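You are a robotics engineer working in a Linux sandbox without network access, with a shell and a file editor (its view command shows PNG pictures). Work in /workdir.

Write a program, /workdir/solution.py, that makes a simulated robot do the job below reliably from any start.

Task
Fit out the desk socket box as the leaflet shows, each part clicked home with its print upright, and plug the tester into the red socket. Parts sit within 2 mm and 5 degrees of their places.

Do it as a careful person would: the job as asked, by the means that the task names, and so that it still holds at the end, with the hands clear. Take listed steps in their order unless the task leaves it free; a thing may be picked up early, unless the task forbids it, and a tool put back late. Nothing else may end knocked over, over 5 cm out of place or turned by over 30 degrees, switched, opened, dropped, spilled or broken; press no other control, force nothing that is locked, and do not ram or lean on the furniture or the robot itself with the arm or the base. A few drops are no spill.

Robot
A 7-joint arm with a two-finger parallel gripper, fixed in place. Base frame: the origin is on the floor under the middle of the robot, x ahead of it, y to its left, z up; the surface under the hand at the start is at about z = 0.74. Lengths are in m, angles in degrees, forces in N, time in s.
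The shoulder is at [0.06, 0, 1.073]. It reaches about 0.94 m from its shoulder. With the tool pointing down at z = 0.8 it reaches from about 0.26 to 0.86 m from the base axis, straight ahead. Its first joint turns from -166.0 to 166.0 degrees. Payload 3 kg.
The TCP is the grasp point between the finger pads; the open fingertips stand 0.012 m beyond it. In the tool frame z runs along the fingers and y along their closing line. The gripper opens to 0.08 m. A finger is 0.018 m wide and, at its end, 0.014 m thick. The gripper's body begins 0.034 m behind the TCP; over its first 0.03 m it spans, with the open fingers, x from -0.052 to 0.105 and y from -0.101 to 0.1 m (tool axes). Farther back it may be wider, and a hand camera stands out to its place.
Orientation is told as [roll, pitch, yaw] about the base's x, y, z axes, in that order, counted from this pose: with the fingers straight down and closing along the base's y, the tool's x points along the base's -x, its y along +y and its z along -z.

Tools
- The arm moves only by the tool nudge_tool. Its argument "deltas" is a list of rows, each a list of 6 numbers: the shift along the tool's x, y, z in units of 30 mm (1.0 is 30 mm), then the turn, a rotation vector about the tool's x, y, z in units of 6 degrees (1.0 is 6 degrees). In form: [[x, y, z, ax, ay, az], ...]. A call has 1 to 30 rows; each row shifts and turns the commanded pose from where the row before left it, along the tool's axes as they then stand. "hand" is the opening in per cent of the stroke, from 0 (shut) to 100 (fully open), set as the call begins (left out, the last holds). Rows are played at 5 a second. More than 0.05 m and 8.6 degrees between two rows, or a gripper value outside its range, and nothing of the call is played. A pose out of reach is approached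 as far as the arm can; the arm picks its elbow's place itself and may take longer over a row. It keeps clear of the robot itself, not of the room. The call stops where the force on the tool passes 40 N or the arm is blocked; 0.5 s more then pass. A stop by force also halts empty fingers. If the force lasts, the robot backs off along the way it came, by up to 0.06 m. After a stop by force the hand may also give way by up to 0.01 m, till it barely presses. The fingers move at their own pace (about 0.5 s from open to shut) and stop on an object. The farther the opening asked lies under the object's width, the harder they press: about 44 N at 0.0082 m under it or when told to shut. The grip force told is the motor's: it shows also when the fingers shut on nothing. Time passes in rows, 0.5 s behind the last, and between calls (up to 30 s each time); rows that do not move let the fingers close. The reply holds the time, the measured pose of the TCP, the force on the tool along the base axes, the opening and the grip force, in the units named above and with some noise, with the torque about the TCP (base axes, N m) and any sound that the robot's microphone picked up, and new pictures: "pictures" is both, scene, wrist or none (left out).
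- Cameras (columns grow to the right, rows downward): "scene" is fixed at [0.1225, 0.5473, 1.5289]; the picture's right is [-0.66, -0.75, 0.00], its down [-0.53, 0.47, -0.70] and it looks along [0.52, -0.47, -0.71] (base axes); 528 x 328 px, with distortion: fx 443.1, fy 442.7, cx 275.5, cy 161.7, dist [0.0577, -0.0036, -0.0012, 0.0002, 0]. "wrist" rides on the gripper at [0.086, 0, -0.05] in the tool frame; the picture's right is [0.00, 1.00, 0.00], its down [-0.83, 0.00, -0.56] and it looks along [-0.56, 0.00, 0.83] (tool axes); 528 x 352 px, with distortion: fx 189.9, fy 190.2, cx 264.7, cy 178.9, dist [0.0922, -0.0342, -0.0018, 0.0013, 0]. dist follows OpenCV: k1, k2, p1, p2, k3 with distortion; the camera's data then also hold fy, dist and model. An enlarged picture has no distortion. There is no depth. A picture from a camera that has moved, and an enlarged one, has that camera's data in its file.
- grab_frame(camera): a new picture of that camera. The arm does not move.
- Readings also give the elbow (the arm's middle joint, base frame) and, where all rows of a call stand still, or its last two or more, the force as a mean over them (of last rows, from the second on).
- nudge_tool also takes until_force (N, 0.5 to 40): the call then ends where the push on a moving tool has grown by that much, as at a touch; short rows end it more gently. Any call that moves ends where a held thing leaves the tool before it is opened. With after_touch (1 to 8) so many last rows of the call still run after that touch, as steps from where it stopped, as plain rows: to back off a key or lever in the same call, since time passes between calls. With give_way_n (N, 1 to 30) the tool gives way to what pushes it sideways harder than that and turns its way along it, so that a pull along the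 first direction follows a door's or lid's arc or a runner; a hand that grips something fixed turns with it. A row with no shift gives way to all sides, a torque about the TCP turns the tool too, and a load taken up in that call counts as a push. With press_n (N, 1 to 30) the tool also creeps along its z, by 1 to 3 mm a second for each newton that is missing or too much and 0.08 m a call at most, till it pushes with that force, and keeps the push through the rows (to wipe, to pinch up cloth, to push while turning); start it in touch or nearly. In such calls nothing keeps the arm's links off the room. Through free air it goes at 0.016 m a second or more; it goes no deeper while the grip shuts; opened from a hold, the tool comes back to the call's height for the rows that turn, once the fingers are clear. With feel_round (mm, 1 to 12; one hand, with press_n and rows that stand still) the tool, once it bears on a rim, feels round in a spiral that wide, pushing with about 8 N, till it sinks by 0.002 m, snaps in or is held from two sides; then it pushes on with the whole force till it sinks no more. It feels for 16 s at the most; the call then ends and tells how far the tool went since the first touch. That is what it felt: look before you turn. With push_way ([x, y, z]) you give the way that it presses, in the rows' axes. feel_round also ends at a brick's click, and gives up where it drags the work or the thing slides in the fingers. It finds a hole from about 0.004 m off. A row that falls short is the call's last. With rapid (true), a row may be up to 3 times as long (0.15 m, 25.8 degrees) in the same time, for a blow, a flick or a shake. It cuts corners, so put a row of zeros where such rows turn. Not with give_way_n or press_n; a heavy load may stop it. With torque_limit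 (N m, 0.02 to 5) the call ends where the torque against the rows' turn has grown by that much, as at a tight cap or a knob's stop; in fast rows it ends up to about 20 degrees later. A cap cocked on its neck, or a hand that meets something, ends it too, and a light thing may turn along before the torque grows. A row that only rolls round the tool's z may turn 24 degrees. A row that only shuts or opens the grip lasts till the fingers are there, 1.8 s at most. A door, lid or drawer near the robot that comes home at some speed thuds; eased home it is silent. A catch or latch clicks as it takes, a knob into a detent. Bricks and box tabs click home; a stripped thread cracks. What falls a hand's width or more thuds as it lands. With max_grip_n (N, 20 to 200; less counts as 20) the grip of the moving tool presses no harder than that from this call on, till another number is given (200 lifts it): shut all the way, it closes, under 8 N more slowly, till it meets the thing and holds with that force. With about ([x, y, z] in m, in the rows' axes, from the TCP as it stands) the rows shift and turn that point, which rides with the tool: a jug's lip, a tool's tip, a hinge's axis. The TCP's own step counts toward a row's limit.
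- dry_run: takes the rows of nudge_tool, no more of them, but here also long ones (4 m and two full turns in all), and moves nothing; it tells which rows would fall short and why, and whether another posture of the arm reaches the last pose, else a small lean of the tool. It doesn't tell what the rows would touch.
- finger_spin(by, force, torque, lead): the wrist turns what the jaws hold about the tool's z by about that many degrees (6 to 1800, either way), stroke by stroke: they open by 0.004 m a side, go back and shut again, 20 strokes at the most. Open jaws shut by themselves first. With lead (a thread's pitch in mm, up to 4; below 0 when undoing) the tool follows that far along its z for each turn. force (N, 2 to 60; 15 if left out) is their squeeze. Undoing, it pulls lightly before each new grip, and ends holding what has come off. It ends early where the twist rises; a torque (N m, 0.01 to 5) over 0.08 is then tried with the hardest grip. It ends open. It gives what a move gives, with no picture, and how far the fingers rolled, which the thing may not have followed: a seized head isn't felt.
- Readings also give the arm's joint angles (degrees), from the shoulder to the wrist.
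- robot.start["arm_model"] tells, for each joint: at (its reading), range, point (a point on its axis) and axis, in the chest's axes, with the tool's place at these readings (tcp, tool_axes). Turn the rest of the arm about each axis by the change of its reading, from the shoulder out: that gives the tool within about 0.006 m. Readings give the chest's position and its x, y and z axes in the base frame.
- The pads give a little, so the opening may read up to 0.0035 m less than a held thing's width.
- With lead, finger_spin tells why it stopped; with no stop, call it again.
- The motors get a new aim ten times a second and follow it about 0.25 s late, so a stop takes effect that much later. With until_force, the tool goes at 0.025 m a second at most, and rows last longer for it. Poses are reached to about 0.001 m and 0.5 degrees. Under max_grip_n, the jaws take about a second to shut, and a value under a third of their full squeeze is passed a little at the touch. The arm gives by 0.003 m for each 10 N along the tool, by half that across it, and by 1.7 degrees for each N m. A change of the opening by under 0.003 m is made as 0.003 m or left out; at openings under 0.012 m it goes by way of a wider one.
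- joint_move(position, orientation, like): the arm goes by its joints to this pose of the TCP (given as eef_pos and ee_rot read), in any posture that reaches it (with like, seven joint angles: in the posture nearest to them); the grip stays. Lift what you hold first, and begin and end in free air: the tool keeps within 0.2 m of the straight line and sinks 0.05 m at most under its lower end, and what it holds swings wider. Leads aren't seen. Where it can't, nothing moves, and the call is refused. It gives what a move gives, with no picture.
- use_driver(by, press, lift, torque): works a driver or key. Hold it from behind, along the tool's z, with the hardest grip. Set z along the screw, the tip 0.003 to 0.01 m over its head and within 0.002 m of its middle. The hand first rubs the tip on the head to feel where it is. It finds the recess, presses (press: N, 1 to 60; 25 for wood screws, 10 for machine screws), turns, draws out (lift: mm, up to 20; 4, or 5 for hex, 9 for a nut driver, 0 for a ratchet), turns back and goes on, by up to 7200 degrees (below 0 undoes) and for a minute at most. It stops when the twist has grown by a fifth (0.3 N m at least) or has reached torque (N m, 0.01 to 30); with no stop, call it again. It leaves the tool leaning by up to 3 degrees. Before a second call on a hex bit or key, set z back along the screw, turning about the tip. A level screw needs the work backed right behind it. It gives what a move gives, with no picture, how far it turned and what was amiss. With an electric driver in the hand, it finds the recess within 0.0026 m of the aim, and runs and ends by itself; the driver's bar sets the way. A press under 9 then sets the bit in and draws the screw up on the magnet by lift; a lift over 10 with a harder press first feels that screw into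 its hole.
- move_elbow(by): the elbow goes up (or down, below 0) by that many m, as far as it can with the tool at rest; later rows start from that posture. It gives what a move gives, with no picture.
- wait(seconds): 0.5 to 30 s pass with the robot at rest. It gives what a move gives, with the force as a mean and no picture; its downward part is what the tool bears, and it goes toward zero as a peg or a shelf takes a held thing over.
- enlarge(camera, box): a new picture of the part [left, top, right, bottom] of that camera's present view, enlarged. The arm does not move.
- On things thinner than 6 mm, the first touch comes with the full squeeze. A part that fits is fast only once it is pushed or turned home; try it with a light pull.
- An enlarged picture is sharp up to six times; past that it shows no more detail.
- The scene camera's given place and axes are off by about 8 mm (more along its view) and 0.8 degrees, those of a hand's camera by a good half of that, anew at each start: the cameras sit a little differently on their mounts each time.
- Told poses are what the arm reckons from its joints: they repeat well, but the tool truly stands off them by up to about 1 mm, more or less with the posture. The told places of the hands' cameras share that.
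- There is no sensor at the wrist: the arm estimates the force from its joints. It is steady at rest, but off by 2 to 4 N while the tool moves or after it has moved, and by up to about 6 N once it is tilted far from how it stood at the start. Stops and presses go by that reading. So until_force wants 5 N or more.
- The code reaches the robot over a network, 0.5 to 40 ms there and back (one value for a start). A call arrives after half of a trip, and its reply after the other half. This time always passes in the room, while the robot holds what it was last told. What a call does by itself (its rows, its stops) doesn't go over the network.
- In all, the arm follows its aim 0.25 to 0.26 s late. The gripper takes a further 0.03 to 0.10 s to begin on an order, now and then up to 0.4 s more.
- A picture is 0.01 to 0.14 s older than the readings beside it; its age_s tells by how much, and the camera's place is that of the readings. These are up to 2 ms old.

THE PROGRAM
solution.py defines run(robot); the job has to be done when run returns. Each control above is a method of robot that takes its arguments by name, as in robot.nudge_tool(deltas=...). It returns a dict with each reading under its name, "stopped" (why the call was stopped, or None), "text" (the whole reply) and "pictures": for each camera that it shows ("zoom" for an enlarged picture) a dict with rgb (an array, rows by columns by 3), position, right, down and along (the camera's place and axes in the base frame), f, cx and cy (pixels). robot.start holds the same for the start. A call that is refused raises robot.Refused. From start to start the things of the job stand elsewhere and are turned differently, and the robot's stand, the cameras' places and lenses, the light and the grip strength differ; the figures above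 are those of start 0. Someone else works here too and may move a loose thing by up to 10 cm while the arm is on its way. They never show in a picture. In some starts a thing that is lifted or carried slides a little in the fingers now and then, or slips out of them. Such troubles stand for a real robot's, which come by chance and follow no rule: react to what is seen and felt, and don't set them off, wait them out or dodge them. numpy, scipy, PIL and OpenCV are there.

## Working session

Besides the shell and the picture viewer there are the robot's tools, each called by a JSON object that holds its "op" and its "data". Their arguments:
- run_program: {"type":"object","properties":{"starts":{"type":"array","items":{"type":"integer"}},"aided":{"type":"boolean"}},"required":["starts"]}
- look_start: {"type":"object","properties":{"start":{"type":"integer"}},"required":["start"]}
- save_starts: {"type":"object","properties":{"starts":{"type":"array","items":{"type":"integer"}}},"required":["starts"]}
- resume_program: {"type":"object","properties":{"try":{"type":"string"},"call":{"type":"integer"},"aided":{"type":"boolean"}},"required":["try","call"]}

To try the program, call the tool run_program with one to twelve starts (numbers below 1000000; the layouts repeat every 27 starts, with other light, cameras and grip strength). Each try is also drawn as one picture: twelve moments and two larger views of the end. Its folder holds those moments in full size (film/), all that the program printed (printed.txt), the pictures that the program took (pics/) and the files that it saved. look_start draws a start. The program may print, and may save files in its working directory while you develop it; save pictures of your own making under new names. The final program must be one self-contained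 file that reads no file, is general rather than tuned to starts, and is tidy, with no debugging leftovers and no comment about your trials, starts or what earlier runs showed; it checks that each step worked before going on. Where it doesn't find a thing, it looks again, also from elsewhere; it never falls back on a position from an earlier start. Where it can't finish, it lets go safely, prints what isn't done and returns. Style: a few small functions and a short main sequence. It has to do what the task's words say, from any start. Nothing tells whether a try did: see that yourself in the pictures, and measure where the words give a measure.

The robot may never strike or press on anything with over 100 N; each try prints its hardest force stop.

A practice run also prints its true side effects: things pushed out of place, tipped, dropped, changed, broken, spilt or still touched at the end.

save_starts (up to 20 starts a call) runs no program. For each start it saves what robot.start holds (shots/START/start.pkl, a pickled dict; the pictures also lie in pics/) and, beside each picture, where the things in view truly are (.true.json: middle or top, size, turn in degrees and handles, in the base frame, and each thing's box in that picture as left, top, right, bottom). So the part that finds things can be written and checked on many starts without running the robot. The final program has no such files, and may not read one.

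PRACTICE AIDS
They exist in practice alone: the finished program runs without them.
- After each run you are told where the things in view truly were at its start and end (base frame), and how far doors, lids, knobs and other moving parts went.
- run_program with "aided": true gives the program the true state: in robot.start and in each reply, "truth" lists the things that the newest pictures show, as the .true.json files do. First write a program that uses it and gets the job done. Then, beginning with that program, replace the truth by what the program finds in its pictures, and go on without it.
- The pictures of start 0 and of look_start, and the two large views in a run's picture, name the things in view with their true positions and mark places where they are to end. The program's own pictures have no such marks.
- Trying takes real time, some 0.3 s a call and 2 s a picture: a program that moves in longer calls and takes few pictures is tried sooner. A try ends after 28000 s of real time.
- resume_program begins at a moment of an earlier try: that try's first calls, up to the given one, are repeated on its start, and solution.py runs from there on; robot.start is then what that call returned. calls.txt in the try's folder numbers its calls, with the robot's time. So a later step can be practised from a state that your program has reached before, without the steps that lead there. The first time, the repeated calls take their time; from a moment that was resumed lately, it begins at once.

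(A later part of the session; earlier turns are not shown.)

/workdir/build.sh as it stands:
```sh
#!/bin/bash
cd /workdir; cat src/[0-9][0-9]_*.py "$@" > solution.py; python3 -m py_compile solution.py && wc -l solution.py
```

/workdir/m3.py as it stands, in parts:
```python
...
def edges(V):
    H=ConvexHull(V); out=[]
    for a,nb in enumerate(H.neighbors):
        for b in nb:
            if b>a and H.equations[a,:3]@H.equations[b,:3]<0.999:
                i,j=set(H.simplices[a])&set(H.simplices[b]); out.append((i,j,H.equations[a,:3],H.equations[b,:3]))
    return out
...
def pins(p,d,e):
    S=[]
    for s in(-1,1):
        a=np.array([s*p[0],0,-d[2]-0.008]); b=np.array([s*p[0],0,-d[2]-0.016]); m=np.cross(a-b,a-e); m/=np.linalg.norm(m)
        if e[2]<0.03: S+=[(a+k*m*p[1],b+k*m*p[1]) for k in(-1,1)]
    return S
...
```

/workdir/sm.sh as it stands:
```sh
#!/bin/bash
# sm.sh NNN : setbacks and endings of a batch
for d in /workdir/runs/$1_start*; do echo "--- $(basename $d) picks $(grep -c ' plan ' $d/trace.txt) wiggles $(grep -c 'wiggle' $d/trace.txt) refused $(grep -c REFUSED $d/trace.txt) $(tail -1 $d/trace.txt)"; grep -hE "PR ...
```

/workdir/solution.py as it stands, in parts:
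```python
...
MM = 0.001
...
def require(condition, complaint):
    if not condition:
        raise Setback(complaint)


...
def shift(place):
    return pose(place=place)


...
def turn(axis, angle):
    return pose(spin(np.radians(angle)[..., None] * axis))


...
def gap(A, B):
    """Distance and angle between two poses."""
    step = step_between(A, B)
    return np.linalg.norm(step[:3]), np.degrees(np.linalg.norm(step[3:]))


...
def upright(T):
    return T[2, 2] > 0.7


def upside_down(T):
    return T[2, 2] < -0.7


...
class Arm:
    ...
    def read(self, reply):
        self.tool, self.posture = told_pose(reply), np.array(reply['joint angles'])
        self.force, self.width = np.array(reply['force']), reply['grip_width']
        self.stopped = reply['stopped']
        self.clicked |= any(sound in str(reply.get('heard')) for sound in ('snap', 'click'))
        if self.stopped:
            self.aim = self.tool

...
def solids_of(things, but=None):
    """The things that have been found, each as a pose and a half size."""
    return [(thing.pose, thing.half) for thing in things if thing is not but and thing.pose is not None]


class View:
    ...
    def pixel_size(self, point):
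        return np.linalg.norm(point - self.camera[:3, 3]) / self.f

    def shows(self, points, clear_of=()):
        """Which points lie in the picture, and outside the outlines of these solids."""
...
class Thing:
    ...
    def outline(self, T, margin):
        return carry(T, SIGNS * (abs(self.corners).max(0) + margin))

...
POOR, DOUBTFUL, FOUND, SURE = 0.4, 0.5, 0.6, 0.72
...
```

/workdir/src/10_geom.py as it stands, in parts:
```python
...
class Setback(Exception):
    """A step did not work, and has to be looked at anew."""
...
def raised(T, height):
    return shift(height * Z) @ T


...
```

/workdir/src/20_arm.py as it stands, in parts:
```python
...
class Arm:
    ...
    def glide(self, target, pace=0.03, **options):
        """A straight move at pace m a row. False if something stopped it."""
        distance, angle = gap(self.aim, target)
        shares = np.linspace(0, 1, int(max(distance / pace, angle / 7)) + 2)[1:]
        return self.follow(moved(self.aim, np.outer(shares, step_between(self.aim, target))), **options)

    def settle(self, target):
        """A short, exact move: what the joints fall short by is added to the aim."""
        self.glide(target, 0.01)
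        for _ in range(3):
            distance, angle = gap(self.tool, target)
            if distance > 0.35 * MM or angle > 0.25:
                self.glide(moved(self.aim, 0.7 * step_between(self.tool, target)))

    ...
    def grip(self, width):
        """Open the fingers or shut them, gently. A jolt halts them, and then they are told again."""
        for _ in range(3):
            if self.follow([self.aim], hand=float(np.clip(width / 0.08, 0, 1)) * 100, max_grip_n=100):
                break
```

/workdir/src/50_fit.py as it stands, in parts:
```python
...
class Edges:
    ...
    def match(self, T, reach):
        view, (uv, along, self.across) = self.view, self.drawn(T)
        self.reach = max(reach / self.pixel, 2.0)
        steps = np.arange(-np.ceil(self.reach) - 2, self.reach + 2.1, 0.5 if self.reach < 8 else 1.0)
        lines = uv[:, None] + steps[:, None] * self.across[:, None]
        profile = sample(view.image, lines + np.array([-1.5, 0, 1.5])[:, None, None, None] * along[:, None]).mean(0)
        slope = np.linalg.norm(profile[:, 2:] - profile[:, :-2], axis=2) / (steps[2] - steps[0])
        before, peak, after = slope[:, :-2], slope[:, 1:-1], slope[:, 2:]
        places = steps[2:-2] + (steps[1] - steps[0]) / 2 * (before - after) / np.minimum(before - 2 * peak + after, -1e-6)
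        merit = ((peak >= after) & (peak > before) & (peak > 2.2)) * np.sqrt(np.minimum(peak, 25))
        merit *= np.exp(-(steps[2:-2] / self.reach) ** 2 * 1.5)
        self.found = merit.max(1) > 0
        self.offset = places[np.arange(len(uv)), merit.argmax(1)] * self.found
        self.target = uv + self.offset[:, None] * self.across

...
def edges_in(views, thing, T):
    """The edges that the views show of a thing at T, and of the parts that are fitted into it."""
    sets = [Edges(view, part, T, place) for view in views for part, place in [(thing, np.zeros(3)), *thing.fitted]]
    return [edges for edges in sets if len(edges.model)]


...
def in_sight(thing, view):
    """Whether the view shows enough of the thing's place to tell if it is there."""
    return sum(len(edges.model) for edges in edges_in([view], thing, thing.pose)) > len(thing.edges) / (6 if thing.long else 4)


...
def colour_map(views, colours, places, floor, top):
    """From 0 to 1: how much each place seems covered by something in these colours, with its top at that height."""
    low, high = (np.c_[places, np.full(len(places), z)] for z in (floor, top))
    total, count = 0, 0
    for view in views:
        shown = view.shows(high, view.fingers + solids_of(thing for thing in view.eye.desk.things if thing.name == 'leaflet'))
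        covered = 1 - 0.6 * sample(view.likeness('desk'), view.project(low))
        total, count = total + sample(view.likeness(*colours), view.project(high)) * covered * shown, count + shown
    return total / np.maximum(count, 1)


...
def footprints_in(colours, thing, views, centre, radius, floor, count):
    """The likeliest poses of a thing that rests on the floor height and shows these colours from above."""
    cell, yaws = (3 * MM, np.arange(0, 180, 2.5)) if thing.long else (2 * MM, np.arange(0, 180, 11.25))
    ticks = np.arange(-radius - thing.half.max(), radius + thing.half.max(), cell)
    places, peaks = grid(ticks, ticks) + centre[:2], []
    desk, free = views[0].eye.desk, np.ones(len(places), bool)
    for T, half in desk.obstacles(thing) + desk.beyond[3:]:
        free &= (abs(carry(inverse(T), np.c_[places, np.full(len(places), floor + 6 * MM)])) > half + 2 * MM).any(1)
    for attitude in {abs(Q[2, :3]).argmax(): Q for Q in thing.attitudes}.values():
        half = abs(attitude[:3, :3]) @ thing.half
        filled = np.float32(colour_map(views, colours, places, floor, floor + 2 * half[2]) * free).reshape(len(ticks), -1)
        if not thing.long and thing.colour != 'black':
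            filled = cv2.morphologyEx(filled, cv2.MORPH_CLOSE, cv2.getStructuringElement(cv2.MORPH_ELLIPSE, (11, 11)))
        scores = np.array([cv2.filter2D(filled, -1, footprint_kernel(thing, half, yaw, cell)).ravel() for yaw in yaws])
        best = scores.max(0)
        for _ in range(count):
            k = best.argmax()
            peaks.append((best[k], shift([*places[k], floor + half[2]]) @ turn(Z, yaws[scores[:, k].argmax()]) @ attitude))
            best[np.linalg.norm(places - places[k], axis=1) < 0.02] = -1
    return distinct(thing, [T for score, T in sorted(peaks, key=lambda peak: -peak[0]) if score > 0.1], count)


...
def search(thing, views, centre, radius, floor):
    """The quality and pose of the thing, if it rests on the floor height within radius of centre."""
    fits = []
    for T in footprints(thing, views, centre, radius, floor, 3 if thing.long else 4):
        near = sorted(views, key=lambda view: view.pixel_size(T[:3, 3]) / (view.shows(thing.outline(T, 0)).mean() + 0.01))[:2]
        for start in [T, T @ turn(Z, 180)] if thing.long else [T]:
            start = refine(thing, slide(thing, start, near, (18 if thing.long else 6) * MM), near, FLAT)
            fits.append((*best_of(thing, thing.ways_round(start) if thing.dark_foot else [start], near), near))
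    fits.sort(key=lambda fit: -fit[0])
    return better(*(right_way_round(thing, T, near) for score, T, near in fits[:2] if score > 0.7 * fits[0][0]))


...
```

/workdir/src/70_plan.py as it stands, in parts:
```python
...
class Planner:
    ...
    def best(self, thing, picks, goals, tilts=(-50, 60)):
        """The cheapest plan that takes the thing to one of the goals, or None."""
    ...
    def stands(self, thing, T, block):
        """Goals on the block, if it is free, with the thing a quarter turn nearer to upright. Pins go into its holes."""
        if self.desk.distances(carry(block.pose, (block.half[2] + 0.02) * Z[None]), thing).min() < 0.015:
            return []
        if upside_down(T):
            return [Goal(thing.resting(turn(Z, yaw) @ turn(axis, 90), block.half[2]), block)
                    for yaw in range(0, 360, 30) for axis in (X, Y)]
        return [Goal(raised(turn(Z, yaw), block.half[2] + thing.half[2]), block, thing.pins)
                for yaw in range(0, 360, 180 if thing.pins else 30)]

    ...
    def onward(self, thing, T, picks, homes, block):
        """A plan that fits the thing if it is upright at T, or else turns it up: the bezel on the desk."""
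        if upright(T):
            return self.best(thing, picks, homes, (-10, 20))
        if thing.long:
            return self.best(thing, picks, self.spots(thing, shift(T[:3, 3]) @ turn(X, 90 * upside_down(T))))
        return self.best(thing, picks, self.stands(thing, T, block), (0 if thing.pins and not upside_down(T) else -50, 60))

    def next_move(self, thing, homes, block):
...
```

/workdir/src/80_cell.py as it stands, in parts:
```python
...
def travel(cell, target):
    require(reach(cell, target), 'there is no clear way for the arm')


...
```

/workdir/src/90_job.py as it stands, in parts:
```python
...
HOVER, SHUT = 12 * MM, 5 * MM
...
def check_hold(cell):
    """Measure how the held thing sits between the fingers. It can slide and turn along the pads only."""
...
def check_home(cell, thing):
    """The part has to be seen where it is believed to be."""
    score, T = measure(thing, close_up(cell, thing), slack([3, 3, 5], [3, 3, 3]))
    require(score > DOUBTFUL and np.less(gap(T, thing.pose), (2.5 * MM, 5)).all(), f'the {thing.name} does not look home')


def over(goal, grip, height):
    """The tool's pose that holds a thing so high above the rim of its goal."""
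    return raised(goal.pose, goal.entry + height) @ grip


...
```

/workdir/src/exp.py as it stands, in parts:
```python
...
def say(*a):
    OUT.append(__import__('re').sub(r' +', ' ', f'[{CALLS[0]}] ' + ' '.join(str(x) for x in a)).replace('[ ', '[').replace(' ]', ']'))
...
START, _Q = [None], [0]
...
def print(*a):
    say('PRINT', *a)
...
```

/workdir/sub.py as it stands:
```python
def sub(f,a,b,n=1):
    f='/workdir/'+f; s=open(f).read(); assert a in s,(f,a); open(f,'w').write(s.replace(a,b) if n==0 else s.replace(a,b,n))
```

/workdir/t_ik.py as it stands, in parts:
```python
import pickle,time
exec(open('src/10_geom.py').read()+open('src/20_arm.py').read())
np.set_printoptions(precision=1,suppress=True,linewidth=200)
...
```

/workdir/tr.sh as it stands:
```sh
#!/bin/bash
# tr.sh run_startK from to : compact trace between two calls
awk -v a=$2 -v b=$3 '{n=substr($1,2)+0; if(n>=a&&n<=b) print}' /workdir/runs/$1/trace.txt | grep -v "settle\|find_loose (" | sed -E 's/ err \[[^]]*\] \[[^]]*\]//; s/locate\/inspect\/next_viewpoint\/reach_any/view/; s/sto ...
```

```bash
cd /workdir && python3 - <<'E'
from sub import sub
import glob
sub('src/50_fit.py','''        places = steps[2:-2] + (steps[1] - steps[0]) / 2 * (before - after) / np.minimum(before - 2 * peak + after, -1e-6)
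''','''        bend = np.minimum(before - 2 * peak + after, -1e-6)
        places = steps[2:-2] + (steps[1] - steps[0]) / 2 * (before - after) / bend
''')
sub('src/50_fit.py','''    return sum(len(edges.model) for edges in edges_in([view], thing, thing.pose)) > len(thing.edges) / (6 if thing.long else 4)
''','''    shown = sum(len(edges.model) for edges in edges_in([view], thing, thing.pose))
    return shown > len(thing.edges) / (6 if thing.long else 4)
''')
sub('src/50_fit.py','''    total, count = 0, 0
    for view in views:
        shown = view.shows(high, view.fingers + solids_of(thing for thing in view.eye.desk.things if thing.name == 'leaflet'))
''','''    leaflet = solids_of(thing for thing in views[0].eye.desk.things if thing.name == 'leaflet')
    total, count = 0, 0
    for view in views:
        shown = view.shows(high, view.fingers + leaflet)
''')
sub('src/50_fit.py','''        filled = np.float32(colour_map(views, colours, places, floor, floor + 2 * half[2]) * free).reshape(len(ticks), -1)
''','''        filled = colour_map(views, colours, places, floor, floor + 2 * half[2]) * free
        filled = np.float32(filled).reshape(len(ticks), -1)
''')
sub('src/50_fit.py','''            peaks.append((best[k], shift([*places[k], floor + half[2]]) @ turn(Z, yaws[scores[:, k].argmax()]) @ attitude))
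''','''            T = shift([*places[k], floor + half[2]]) @ turn(Z, yaws[scores[:, k].argmax()]) @ attitude
            peaks.append((best[k], T))
''')
sub('src/50_fit.py','''        near = sorted(views, key=lambda view: view.pixel_size(T[:3, 3]) / (view.shows(thing.outline(T, 0)).mean() + 0.01))[:2]
''','''        outline = thing.outline(T, 0)
        near = sorted(views, key=lambda view: view.pixel_size(T[:3, 3]) / (view.shows(outline).mean() + 0.01))[:2]
''')
sub('src/70_plan.py','''"""Goals on the block, if it is free, with the thing a quarter turn nearer to upright. Pins go into its holes."""''','''"""Goals on the block, if it is free, with the thing a quarter turn nearer to upright. Its holes take pins."""''')
sub('src/70_plan.py','''        return self.best(thing, picks, self.stands(thing, T, block), (0 if thing.pins and not upside_down(T) else -50, 60))
''','''        least_tilt = 0 if thing.pins and not upside_down(T) else -50
        return self.best(thing, picks, self.stands(thing, T, block), (least_tilt, 60))
''')
sub('src/90_job.py','''    require(score > DOUBTFUL and np.less(gap(T, thing.pose), (2.5 * MM, 5)).all(), f'the {thing.name} does not look home')
''','''    in_place = np.less(gap(T, thing.pose), (2.5 * MM, 5)).all()
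    require(score > DOUBTFUL and in_place, f'the {thing.name} does not look home')
''')
fs=sorted(glob.glob('src/[0-9][0-9]_*.py'))
for f in fs:
    s=open(f).read().strip('\n')+'\n'
    open(f,'w').write(s+('\n\n' if f!=fs[-1] else ''))
E
./build.sh; awk 'length>120{print FILENAME": "FNR": "length}' solution.py; python3 -m pyflakes solution.py 2>&1 | head; python3 -m pycodestyle --max-line-length=120 solution.py 2>&1 | head -5; python3 - <<'E'
import re,ast,collections
s=open('/workdir/solution.py').read(); t=ast.parse(s)
words=collections.Counter(re.findall(r'[A-Za-z_]\w*',s))
names=[n.name for n in ast.walk(t) if isinstance(n,(ast.FunctionDef,ast.ClassDef))]+[n.id for n in ast.walk(t) if isinstance(n,ast.Name) and isinstance(n.ctx,ast.Store)]+[n.attr for n in ast.walk(t) if isinstance(n,ast.Attribute) and isinstance(n.ctx,ast.Store)]
print('used once:',sorted({n for n in names if words[n]<2}))
for f in ast.walk(t):
    if isinstance(f,ast.FunctionDef):
        st={n.id for n in ast.walk(f) if isinstance(n,ast.Name) and isinstance(n.ctx,ast.Store)}|{a.arg for a in f.args.args}
        ld={n.id for n in ast.walk(f) if isinstance(n,ast.Name) and isinstance(n.ctx,ast.Load)}
        if st-ld-{'_'}: print(f.name,st-ld-{'_'})
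print(sorted(((f.end_lineno-f.lineno+1,f.name) for f in ast.walk(t) if isinstance(f,ast.FunctionDef)),reverse=True)[:10])
print(re.findall(r'\n\n\n\n',s), words['force'])
E
grep -n "\.force" solution.py; ./build.sh src/exp.py
```

```text
1778 solution.py
python3.13: No module named pyflakes
python3.13: No module named pycodestyle
used once: ['run']
[(28, 'make_things'), (24, 'carry_out'), (23, 'skin_match'), (23, 'fit'), (22, 'postures'), (22, 'footprints_in'), (21, 'take'), (21, 'next_move'), (18, 'rough_match'), (18, 'likeness')]
[] 7
223:        self.force, self.width = np.array(reply['force']), reply['grip_width']
1891 solution.py
```

```bash
cd /workdir && python3 - <<'E'
from sub import sub
sub('src/20_arm.py','''        self.force, self.width = np.array(reply['force']), reply['grip_width']
        self.stopped = reply['stopped']
''','''        self.width, self.stopped = reply['grip_width'], reply['stopped']
''')
E
cat > src/x9.py <<'E'
_line_up, _DROPPED, _RNG = line_up, set(), [None]
def line_up(cell, goal):
    arm = cell.arm
    _RNG[0] = rng = _RNG[0] or np.random.default_rng(int(abs(START[0]['eef_pos'][0]) * 1e4) + SEED)
    key = (cell.held.name, goal.host and goal.host.name)
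    if goal.host and goal.entry and key not in _DROPPED:
        _DROPPED.add(key)
        u = rng.random()
        if u < 0.4:
            _line_up(cell, goal)
        elif u < 0.8:
            travel(cell, over(goal, cell.grip, HOVER)); check_hold(cell)
            arm.settle(shift([*rng.normal(0, 0.0015, 2), 0]) @ over(goal, cell.grip, 2.5 * MM))
        else:
            return _line_up(cell, goal)
        say('PRINT DROP', key[0], 'in' if u < 0.4 else 'rim'); arm.grip(arm.width + 0.01); arm.glide(raised(arm.aim, 0.035))
        raise Setback('dropped')
    return _line_up(cell, goal)
SEED = 0
E
./build.sh src/exp.py src/x9.py
```

```text
1909 solution.py
```

{"op": "run_program", "data": {"starts": [111,112,114,116,119,123], "aided": true}}

```text
start 111: the program ran to its end; ended at 1608 s after 1092 calls; force stops 1, the hardest at 43 N; side effects: none; picture: runs/033_start111/film.png
truly, at the start (base frame, m): white socket module middle [0.463, 0.441, 0.761], turned 51.0 degrees; red socket module middle [0.368, 0.62, 0.761], turned 113.0 degrees; switch module middle [0.4, 0.498, 0.751], turned 177.0 degrees; charger module middle [0.656, 0.546, 0.751], turned -34.0 degrees; data module middle [0.632, 0.307, 0.761], turned 70.0 degrees; yellow network jack middle [0.667, 0.629, 0.747], turned 68.0 degrees; blue network jack middle [0.721, 0.321, 0.747], turned 24.0 degrees; socket box bezel middle [0.501, 0.723, 0.746], turned 144.0 degrees; socket tester middle [0.505, 0.372, 0.757], turned -105.0 degrees
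truly, at the end (base frame, m): white socket module middle [0.542, 0.54, 0.773], turned 135.0 degrees; red socket module middle [0.58, 0.502, 0.773], turned -45.0 degrees; switch module middle [0.513, 0.569, 0.774], turned -45.0 degrees; charger module middle [0.609, 0.472, 0.773], turned -45.0 degrees; data module middle [0.639, 0.443, 0.773], turned -45.0 degrees; yellow network jack middle [0.633, 0.453, 0.791], turned -45.0 degrees; blue network jack middle [0.649, 0.437, 0.791], turned -45.0 degrees; socket box bezel middle [0.58, 0.502, 0.786], turned -45.0 degrees; socket tester middle [0.58, 0.502, 0.803], turned -45.0 degrees; leaflet middle [0.708, 0.792, 0.873], turned -43.0 degrees

start 112: the program ran to its end; ended at 1210 s after 824 calls; force stops 2, the hardest at 43 N; side effects: none; picture: runs/033_start112/film.png
truly, at the start (base frame, m): white socket module middle [0.247, 0.456, 0.761], turned 13.0 degrees; red socket module middle [0.187, 0.673, 0.761], turned -29.0 degrees; switch module middle [0.358, 0.531, 0.751], turned 141.0 degrees; charger module middle [0.474, 0.63, 0.751], turned 136.0 degrees; data module middle [0.495, 0.186, 0.761], turned -38.0 degrees; yellow network jack middle [0.592, 0.427, 0.747], turned 138.0 degrees; blue network jack middle [0.473, 0.448, 0.747], turned -56.0 degrees; socket box bezel middle [0.313, 0.81, 0.746], turned -21.0 degrees; socket tester middle [0.39, 0.393, 0.757], turned -175.0 degrees
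truly, at the end (base frame, m): white socket module middle [0.401, 0.61, 0.773], turned 135.0 degrees; red socket module middle [0.438, 0.573, 0.773], turned 135.0 degrees; switch module middle [0.371, 0.64, 0.774], turned -45.0 degrees; charger module middle [0.468, 0.543, 0.773], turned -45.0 degrees; data module middle [0.498, 0.514, 0.773], turned -45.0 degrees; yellow network jack middle [0.492, 0.524, 0.791], turned -45.0 degrees; blue network jack middle [0.508, 0.508, 0.791], turned -45.0 degrees; socket box bezel middle [0.438, 0.573, 0.786], turned -45.0 degrees; socket tester middle [0.438, 0.573, 0.803], turned -45.0 degrees; leaflet middle [0.653, 0.809, 0.873], turned -52.0 degrees

start 114: the program ran to its end; ended at 1308 s after 940 calls; force stops 0; side effects: none; picture: runs/033_start114/film.png
truly, at the start (base frame, m): white socket module middle [0.12, 0.834, 0.761], turned 40.0 degrees; red socket module middle [0.048, 0.738, 0.761], turned 177.0 degrees; switch module middle [0.241, 0.734, 0.751], turned 95.0 degrees; charger module middle [0.289, 0.567, 0.751], turned -178.0 degrees; data module middle [0.562, 0.46, 0.761], turned -95.0 degrees; yellow network jack middle [0.242, 0.814, 0.747], turned -24.0 degrees; blue network jack middle [0.504, 0.574, 0.747], turned 22.0 degrees; socket box bezel middle [-0.094, 0.598, 0.746], turned -164.0 degrees; socket tester middle [0.306, 0.488, 0.757], turned 133.0 degrees
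truly, at the end (base frame, m): white socket module middle [0.202, 0.665, 0.773], turned 0.0 degrees; red socket module middle [0.255, 0.665, 0.773], turned 0.0 degrees; switch module middle [0.16, 0.665, 0.774], turned 0.0 degrees; charger module middle [0.297, 0.665, 0.773], turned 0.0 degrees; data module middle [0.339, 0.665, 0.773], turned 0.0 degrees; yellow network jack middle [0.327, 0.668, 0.791], turned 0.0 degrees; blue network jack middle [0.35, 0.668, 0.791], turned 0.0 degrees; socket box bezel middle [0.255, 0.665, 0.786], turned 0.0 degrees; socket tester middle [0.255, 0.665, 0.803], turned 0.0 degrees; leaflet middle [0.212, 0.995, 0.873], turned 4.0 degrees

start 116: the program ran to its end; ended at 1279 s after 859 calls; force stops 1, the hardest at 40 N; side effects: none; picture: runs/033_start116/film.png
truly, at the start (base frame, m): white socket module middle [0.501, 0.273, 0.761], turned -152.0 degrees; red socket module middle [0.596, 0.438, 0.761], turned 168.0 degrees; switch module middle [0.628, 0.284, 0.751], turned 26.0 degrees; charger module middle [0.734, 0.176, 0.751], turned -12.0 degrees; data module middle [0.635, -0.116, 0.761], turned -125.0 degrees; yellow network jack middle [0.478, -0.098, 0.747], turned 36.0 degrees; blue network jack middle [0.826, 0.183, 0.747], turned 144.0 degrees; socket box bezel middle [0.479, 0.095, 0.746], turned 147.0 degrees; socket tester middle [0.742, -0.15, 0.757], turned 154.0 degrees
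truly, at the end (base frame, m): white socket module middle [0.665, 0.148, 0.773], turned 90.0 degrees; red socket module middle [0.665, 0.095, 0.773], turned -90.0 degrees; switch module middle [0.665, 0.19, 0.774], turned -90.0 degrees; charger module middle [0.665, 0.053, 0.773], turned -90.0 degrees; data module middle [0.665, 0.011, 0.773], turned -90.0 degrees; yellow network jack middle [0.668, 0.023, 0.791], turned -90.0 degrees; blue network jack middle [0.668, 0.0, 0.791], turned -90.0 degrees; socket box bezel middle [0.665, 0.095, 0.786], turned -90.0 degrees; socket tester middle [0.665, 0.095, 0.803], turned -90.0 degrees; leaflet middle [0.991, 0.165, 0.873], turned -94.0 degrees

start 119: the program ran to its end; ended at 1234 s after 867 calls; force stops 0; side effects: none; picture: runs/033_start119/film.png
truly, at the start (base frame, m): white socket module middle [0.097, 0.712, 0.761], turned 103.0 degrees; red socket module middle [0.269, 0.486, 0.761], turned -49.0 degrees; switch module middle [0.535, 0.695, 0.751], turned 148.0 degrees; charger module middle [0.272, 0.606, 0.751], turned 86.0 degrees; data module middle [0.393, 0.498, 0.761], turned 113.0 degrees; yellow network jack middle [0.433, 0.685, 0.747], turned -119.0 degrees; blue network jack middle [0.327, 0.541, 0.747], turned 161.0 degrees; socket box bezel middle [0.307, 0.81, 0.746], turned -33.0 degrees; socket tester middle [0.535, 0.532, 0.757], turned 120.0 degrees
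truly, at the end (base frame, m): white socket module middle [0.33, 0.681, 0.773], turned 135.0 degrees; red socket module middle [0.368, 0.643, 0.773], turned -45.0 degrees; switch module middle [0.301, 0.711, 0.774], turned -45.0 degrees; charger module middle [0.397, 0.614, 0.773], turned -45.0 degrees; data module middle [0.427, 0.584, 0.773], turned -45.0 degrees; yellow network jack middle [0.421, 0.594, 0.791], turned -45.0 degrees; blue network jack middle [0.437, 0.579, 0.791], turned -45.0 degrees; socket box bezel middle [0.368, 0.643, 0.786], turned -45.0 degrees; socket tester middle [0.368, 0.644, 0.803], turned -45.0 degrees; leaflet middle [0.513, 0.951, 0.873], turned -50.0 degrees

start 123: the program ran to its end; ended at 1457 s after 995 calls; force stops 0; side effects: none; picture: runs/033_start123/film.png
truly, at the start (base frame, m): white socket module middle [0.475, 0.332, 0.761], turned 151.0 degrees; red socket module middle [0.521, 0.22, 0.761], turned -3.0 degrees; switch module middle [0.778, 0.081, 0.751], turned 18.0 degrees; charger module middle [0.769, 0.228, 0.751], turned -163.0 degrees; data module middle [0.425, -0.079, 0.761], turned 164.0 degrees; yellow network jack middle [0.622, 0.256, 0.747], turned 143.0 degrees; blue network jack middle [0.751, -0.091, 0.747], turned 115.0 degrees; socket box bezel middle [0.732, 0.427, 0.746], turned 89.0 degrees; socket tester middle [0.541, 0.085, 0.757], turned 4.0 degrees
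truly, at the end (base frame, m): white socket module middle [0.665, 0.148, 0.773], turned -90.0 degrees; red socket module middle [0.665, 0.095, 0.773], turned 90.0 degrees; switch module middle [0.665, 0.19, 0.774], turned -90.0 degrees; charger module middle [0.665, 0.053, 0.773], turned -91.0 degrees; data module middle [0.665, 0.011, 0.773], turned -90.0 degrees; yellow network jack middle [0.668, 0.023, 0.791], turned -90.0 degrees; blue network jack middle [0.668, 0.0, 0.791], turned -90.0 degrees; socket box bezel middle [0.665, 0.095, 0.786], turned -90.0 degrees; socket tester middle [0.665, 0.095, 0.803], turned -90.0 degrees; leaflet middle [0.991, 0.127, 0.873], turned -89.0 degrees
```

```bash
cd /workdir && ./sm.sh 033 26; for d in runs/033_start*; do echo $d snaps $(grep -c " snap" $d/trace.txt) loose $(grep -c work_loose $d/trace.txt); done
```

```text
--- 033_start111 picks 33 wiggles 12 refused 0 [1092] real 1355 cpu 236
[34] held thing left tool [59] held thing left tool [85] held thing left tool [174] DROP white rim [257] data is not where it was. [313] held thing left tool [348] DROP charger rim [434] DROP switch rim [558] DROP yellow in [688] DROP blue rim [791] DROP bezel in [850] bezel does not go into box. [910] bezel did not click. [948] bezel did not click. [967] held thing left tool [1042] DROP tester in [1092] All parts are home, and tester is plugged in. 
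--- 033_start112 picks 27 wiggles 6 refused 0 [824] real 1048 cpu 200
[27] red is not where it was. [86] DROP white rim [110] white did not come up with hand. [175] DROP data in [299] DROP charger rim [471] DROP yellow rim [619] DROP blue in [745] DROP tester in [786] DROP tester rim [824] All parts are home, and tester is plugged in. 
--- 033_start114 picks 29 wiggles 5 refused 1 [939] real 1113 cpu 184
[42] DROP red in [102] DROP white rim [250] DROP charger in [375] DROP switch in [501] DROP yellow in [597] DROP blue in [668] DROP bezel in [768] DROP tester rim [939] All parts are home, and tester is plugged in. 
--- 033_start116 picks 26 wiggles 0 refused 1 [858] real 1101 cpu 239
[42] DROP red rim [71] red is not where it seemed to be. [124] DROP white rim [175] data is not where it was. [208] DROP data in [328] DROP charger rim [426] DROP switch rim [544] DROP yellow rim [699] DROP bezel in [771] DROP tester rim [815] DROP tester in [858] All parts are home, and tester is plugged in. 
--- 033_start119 picks 27 wiggles 3 refused 0 [867] real 1028 cpu 188
[40] DROP red rim [105] DROP white in [170] DROP data in [216] data did not click. [389] DROP switch in [448] held thing left tool [507] DROP yellow rim [630] DROP blue in [722] held thing left tool [821] DROP tester rim [867] All parts are home, and tester is plugged in. 
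--- 033_start123 picks 31 wiggles 6 refused 0 [995] real 1194 cpu 225
[43] DROP red in [98] held thing left tool [158] DROP data rim [233] charger is other way round. [329] DROP charger rim [453] DROP switch rim [553] yellow finds no footing. [616] DROP yellow in [739] DROP bezel in [794] held thing left tool [898] DROP tester in [934] DROP tester rim [961] tester did not come up with hand. [995] All parts are home, and tester is plugged in. 
runs/033_start111 snaps 9 loose 0
runs/033_start112 snaps 9 loose 0
runs/033_start114 snaps 9 loose 0
runs/033_start116 snaps 9 loose 0
runs/033_start119 snaps 9 loose 0
runs/033_start123 snaps 9 loose 3
```

```bash
cd /workdir && ./tr.sh 033_start111 783 1010 150 | grep -v "travel/swing\|pic \|view/reach\|REFUSED\|travel/straight\|let_go\|look_round\|recover/" | cut -c1-140
```

```text
[788] check_hold bezel: d[-0.1 -0.4 -1.4] tilt 0.5/0 yaw -45.7/-45.0 z 0.807 grip [0.3 0.7 17.5] q0.65
[791] line_up/line_up/sink/follow t1161 [580.3 502.2 810.8] F [0. 1.8 -0.1] w57.0/30 
[791] PRINT DROP bezel in
[792] line_up/grip/follow t1162 [580.2 502.4 810.4] F [0.7 0.3 -1.1] w66.9/0 
[793] line_up/follow t1163 [580.2 502.1 844.9] F [1.1 0.6 -0.8] w66.9/0 
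[793] PRINT Setback: dropped.
[803] astray bezel: d[0.9 -1.2 -3.2] tilt 0.1/0 yaw -45.2/-45.0 z 0.787 q0.82
[803] hunt bezel: d[0.9 -1.2 -3.2] tilt 0.1/0 yaw -45.2/-45.0 z 0.787
[806] inspect bezel: d[1. -0.8 -2.5] tilt 0.0/0 yaw 134.7/-45.0 z 0.787 q0.86
[806] plan bezel cost 3.1 grip [-5. 0. 13.5] span 58 skew 0 tilts 20 20 goal [0.58 0.501 0.785]
[809] measure box:[579.4 502.3 758.7] q0.00 moved [-0.3 0.8 0.1]
[810] take/grip/follow t1190 [576.2 505.4 824.2] F [-0.9 1.4 -1.1] w75.5/0 
[815] measure bezel: d[1.2 -1.1 -1.6] tilt 0.4/0 yaw 134.7/-45.0 z 0.787 q0.64 moved [0.2 -0.3 0.9]
[820] take/sink/follow t1201 [585.2 496.9 799.6] F [-0.4 1.6 0.1] w75.5/0 
[821] take/grip/follow t1203 [585.2 497. 799.7] F [-0.5 1.6 0.] w57.3/31 
[822] take/sink/follow t1205 [584.8 497.2 829.7] F [1. 0.1 -1.2] w57.3/31 
[827] check_hold bezel: d[-0.6 -0.5 -1.8] tilt 4.2/4 yaw -45.3/135.0 z 0.807 grip [-3.4 0.7 20.5] q0.70
[832] line_up/line_up/sink/follow t1216 [577.1 505.5 823.8] F [-1.2 2.5 -0.6] w56.8/30 the force on the tool changed by as much a
[836] check_hold bezel: d[-0.2 -0.3 -1.6] tilt 6.4/6 yaw -45.3/135.0 z 0.813 grip [-1.7 0.8 20.1] q0.70
[841] line_up/line_up/sink/follow t1222 [578.2 504.2 823.7] F [-0.4 1.7 -0.9] w56.8/30 the force on the tool changed by as much a
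[845] check_hold bezel: d[-1.2 0.2 -1.2] tilt 6.4/7 yaw -45.5/135.0 z 0.813 grip [0. 1.1 19.5] q0.68
[850] line_up/line_up/sink/follow t1230 [579.7 503.8 823.3] F [-3.9 4.1 1.3] w57.0/30 the force on the tool changed by as much a
[850] PRINT Setback: the bezel does not go into the box.
[865] astray bezel: d[1. -1. -2.] tilt 0.3/0 yaw -46.3/-46.0 z 0.8 q0.88
[865] inspect bezel: d[1. -1. -2.] tilt 0.3/0 yaw -46.3/-46.0 z 0.8 q0.89
[865] plan bezel cost 2.7 grip [0. 0. 9.] span 58 skew 0 tilts 0 0 goal [0.579 0.502 0.785]
[869] take/grip/follow t1254 [579.3 502.4 819.6] F [0.7 -0.2 0.3] w75.8/0 
[872] measure bezel: d[2.1 -3.1 -2.8] tilt 0.6/0 yaw -46.4/-46.0 z 0.8 q0.88 moved [1.1 -2.1 -0.8]
[877] take/sink/follow t1261 [583.7 497.4 805.7] F [-0.2 1.9 -0.6] w75.8/0 
[878] take/grip/follow t1263 [583.7 497.3 805.6] F [0.6 1. -1.8] w57.4/31 
[879] take/sink/follow t1264 [583.3 497.3 836.] F [0.5 1.4 -2.9] w57.4/31 
[882] check_hold bezel: d[1.3 -1.8 -1.9] tilt 0.4/1 yaw -45.5/-45.0 z 0.814 grip [1.8 0.2 7.3] q0.78
[887] line_up/line_up/sink/follow t1271 [581.2 501.2 805.5] F [1.2 -0.8 -1.4] w57.4/31 the force on the tool changed by as much a
[888] line_up/line_up/feel_way_in/wiggle/follow t1276 [581.6 501.5 805.6] F [-2.9 -1.2 10.] w57.4/31 
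[889] line_up/line_up/feel_way_in/wiggle/follow t1282 [581.3 500.9 805.6] F [-3.2 -0.9 8.7] w57.4/31 
[890] line_up/line_up/feel_way_in/wiggle/follow t1287 [582.9 500.8 805.7] F [-1.6 1.2 5.4] w57.4/31 
[894] check_hold bezel: d[1.3 -1.9 -1.6] tilt 0.6/1 yaw -45.6/-45.0 z 0.813 grip [2. 0.4 7.2] q0.77
[899] line_up/line_up/sink/follow t1294 [580.9 501.6 805.7] F [1. 0.4 -0.7] w57.4/31 the force on the tool changed by as much a
[900] line_up/line_up/feel_way_in/wiggle/follow t1300 [582.1 501.5 805.6] F [-5.4 -1.4 7.6] w57.4/31 
[901] line_up/line_up/feel_way_in/wiggle/follow t1305 [582.6 500.6 805.6] F [-3. -1.8 7.3] w57.4/31 
[902] line_up/line_up/feel_way_in/wiggle/follow t1310 [583.5 499.6 800.7] F [-0.4 -2.7 -2.5] w57.4/31 
[903] line_up/line_up/feel_way_in/follow t1311 [583.5 499.6 800.7] F [-0.3 -0.2 -0.2] w57.4/31 
[904] push_home/sink/follow t1315 [583.6 499.5 792.7] F [-8.6 -6.2 25.] w57.4/31 
[905] push_home/follow t1315 [583.6 499.4 792.8] F [-0.8 1.4 2.6] w57.4/31 
[906] push_home/sink/follow t1319 [583.7 499.5 792.7] F [-2.6 -1.1 4.1] w57.4/31 the force on the tool changed by as much 
[907] push_home/follow t1320 [583.7 499.5 792.7] F [-1.9 -0.4 3.5] w57.4/31 
[910] PRINT Setback: the bezel did not click.
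[916] inspect bezel: d[2.6 -2.1 -1.3] tilt 0.2/0 yaw -45.0/-45.0 z 0.787 q0.90
[916] plan bezel cost 3.1 grip [0. 0. 10.5] span 58 skew 0 tilts -0 -0 goal [0.579 0.502 0.785]
[919] measure box:[579.8 501.9 759.2] q0.00 moved [0.5 -0.4 0.5]
[920] take/grip/follow t1334 [579.5 502.6 821.3] F [-0.6 -1.1 -0.8] w77.4/0 
[923] measure bezel: d[4.4 -4.6 -1.5] tilt 0.4/0 yaw -45.1/-45.0 z 0.787 q0.67 moved [1.8 -2.5 -0.2]
[928] take/sink/follow t1342 [584.1 497.9 796.2] F [-0.1 0.4 2.3] w77.4/0 
[929] take/grip/follow t1343 [584.1 497.9 796.1] F [0.1 0.7 1.9] w57.3/32 
[930] take/sink/follow t1345 [584.3 497.7 826.4] F [1.5 0. -1.5] w57.3/31 
[934] check_hold bezel: d[0.8 -1.6 -2.2] tilt 0.2/0 yaw -45.2/-45.0 z 0.813 grip [4.2 0.7 10.9] q0.60
[937] line_up/line_up/sink/follow t1351 [583.1 499.1 809.] F [1. -0.4 1.1] w57.3/31 the force on the tool changed by as much a
[938] line_up/line_up/feel_way_in/wiggle/follow t1356 [583.9 500.2 809.] F [0.3 1.3 5.6] w57.3/32 
[939] line_up/line_up/feel_way_in/wiggle/follow t1362 [583.2 499.3 807.3] F [-7.4 -1.4 6.8] w57.4/30 
[940] line_up/line_up/feel_way_in/wiggle/follow t1367 [583.9 499. 803.8] F [-5. 0.8 -0.6] w57.3/29 
[941] line_up/line_up/feel_way_in/follow t1368 [583.7 499.1 803.4] F [-1. 0.7 -1.1] w57.4/30 
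[942] push_home/sink/follow t1371 [583.7 499.4 793.3] F [-6.5 -5.6 19.6] w57.4/30 
[943] push_home/follow t1372 [584. 499.3 793.3] F [-0.4 -0.5 2.8] w57.3/30 
[944] push_home/sink/follow t1375 [583.9 499.6 794.2] F [-7.4 -4.4 7.5] w57.3/30 the force on the tool changed by as much 
[945] push_home/follow t1376 [583.8 499.6 794.2] F [-0.9 -1.5 2.9] w57.3/29 
[948] PRINT Setback: the bezel did not click.
[954] inspect bezel: d[0.2 1.2 -1.6] tilt 179.8/0 yaw -45.2/-45.0 z 0.787 q0.91
[954] plan bezel cost 3.4 grip [-5. 0. -12.] span 58 skew 0 tilts -20 -20 goal [0.239 0.552 0.744]
[955] take/grip/follow t1389 [561. 518.9 1004.8] F [0.4 -0.1 -0.7] w77.3/0 
[957] measure bezel: d[0.5 -1.6 -2.5] tilt 179.8/0 yaw -45.1/-45.0 z 0.787 q0.57 moved [0.3 -2.8 -1.]
[962] take/sink/follow t1396 [576.7 503.1 796.2] F [0.6 0.6 0.6] w77.3/0 
[963] take/grip/follow t1397 [577.7 504.1 797.2] F [3.3 3.1 0.8] w57.3/31 
[964] take/sink/follow t1399 [577.4 503. 826.8] F [-0.1 0.3 -1.] w57.3/31 
[967] PRINT Setback: the arm was stopped: the held thing left the tool; the commanded pose is now the measured one.
[977] hunt bezel: d[1.4 -0.9 -3.] tilt 0.0/0 yaw -165.0/-165.0 z 0.746
[980] inspect bezel: d[0.9 -0.5 -2.8] tilt 0.1/0 yaw -165.0/-165.0 z 0.746 q0.90
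[980] plan bezel cost 3.0 grip [0. 0. 12.] span 58 skew 0 tilts 20 20 goal [0.58 0.502 0.785]
[983] measure box:[582. 500.7 759.2] q0.76 moved [2.2 -1.2 0.]
[984] take/grip/follow t1435 [580.1 502.2 823.3] F [0.4 0.2 1.3] w75.7/0 
[990] measure bezel: d[-0.4 -1.4 -0.8] tilt 0.1/0 yaw -165.0/-165.0 z 0.746 q0.76 moved [-1.3 -0.9 2.]
[995] take/sink/follow t1447 [304.6 552.2 758.] F [0.6 0.7 -0.1] w75.7/0 
[996] take/grip/follow t1448 [304.7 552.2 757.8] F [1.2 0.8 -0.2] w57.3/31 
[997] take/sink/follow t1450 [304.1 552.1 787.6] F [-0.4 0.7 -1.] w57.3/31 
[1001] check_hold bezel: d[2.6 -2. -1.1] tilt 0.3/0 yaw -45.7/-45.0 z 0.813 grip [-1. 0.3 12.9] q0.66
[1006] line_up/line_up/sink/follow t1461 [581. 502.1 812.] F [-0.1 0.3 1.2] w57.3/31 the force on the tool changed by as much a
[1007] line_up/line_up/feel_way_in/wiggle/follow t1466 [582.5 500.6 807.5] F [-1.3 -0.9 -1.3] w57.3/31 
[1008] line_up/line_up/feel_way_in/follow t1467 [581.8 500.4 807.5] F [-0.7 1.1 -2.5] w57.3/31 
[1009] push_home/sink/follow t1471 [581.5 500.8 798.] F [-4.3 -1. 0.7] w57.3/31 snap the force on the tool changed by as much 
```

```bash
cd /workdir && ls && ls src runs | head -80 && wc -l src/*.py
```

```text
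__pycache__
build.sh
dev.py
dumplog.py
m1.py
m2.py
m3.py
m4.py
meas.py
mont.py
pics
resume.pkl
runs
shots
show.py
showm.py
slides.py
sm.sh
solution.py
src
start0
sub.py
t1.py
t10.py
t11.py
t12.py
t13.py
t14.py
t15.py
t16.py
t17.py
t18.py
t19.py
t2.py
t20.py
t21.py
t22.py
t23.py
t24.py
t25.py
t26.py
t3.py
t30.py
t31.py
t32.py
t33.py
t34.py
t35.py
t36.py
t37.py
t38.py
t39.py
t4.py
t40.py
t41.py
t41a.py
t42.py
t5.py
t6.py
t7.py
t8.py
t9.py
t_ik.py
tmp
tr.sh
runs:
002_start0
003_start0
005_start0
006_start0
007_start0
008_start0
008_start1
008_start10
008_start11
008_start2
008_start3
008_start4
008_start5
008_start6
008_start7
008_start8
008_start9
009_start0
009_start1
009_start10
009_start11
009_start2
009_start3
009_start4
009_start5
009_start6
009_start7
009_start8
009_start9
010_start0
010_start1
010_start2
010_start3
010_start4
010_start5
010_start6
010_start7
010_start8
010_start9
011_start0
011_start2
012_start0
013_start0
014_start0
015_start1
015_start2
015_start4
015_start5
016_start0
016_start2
016_start6
017_start1
017_start3
017_start4
017_start5
017_start7
017_start9
018_start4
019_start10
019_start11
019_start12
019_start13
019_start3
019_start9
020_start14
020_start15
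020_start16
020_start17
020_start18
020_start19
021_start27
021_start28
021_start29
021_start31
021_start32
021_start33
021_start34
021_start35
021_start41
   120 src/10_geom.py
   166 src/20_arm.py
   141 src/30_eye.py
   190 src/40_things.py
   305 src/50_fit.py
    59 src/55_tumble.py
    86 src/60_desk.py
   160 src/70_plan.py
   112 src/80_cell.py
   187 src/85_find.py
   251 src/90_job.py
    47 src/base0.py
   113 src/exp.py
    43 src/kin0.py
    18 src/x1.py
    13 src/x2.py
    10 src/x3.py
    10 src/x5.py
    32 src/x6.py
    15 src/x7.py
    19 src/x8.py
    19 src/x9.py
  2116 total
```

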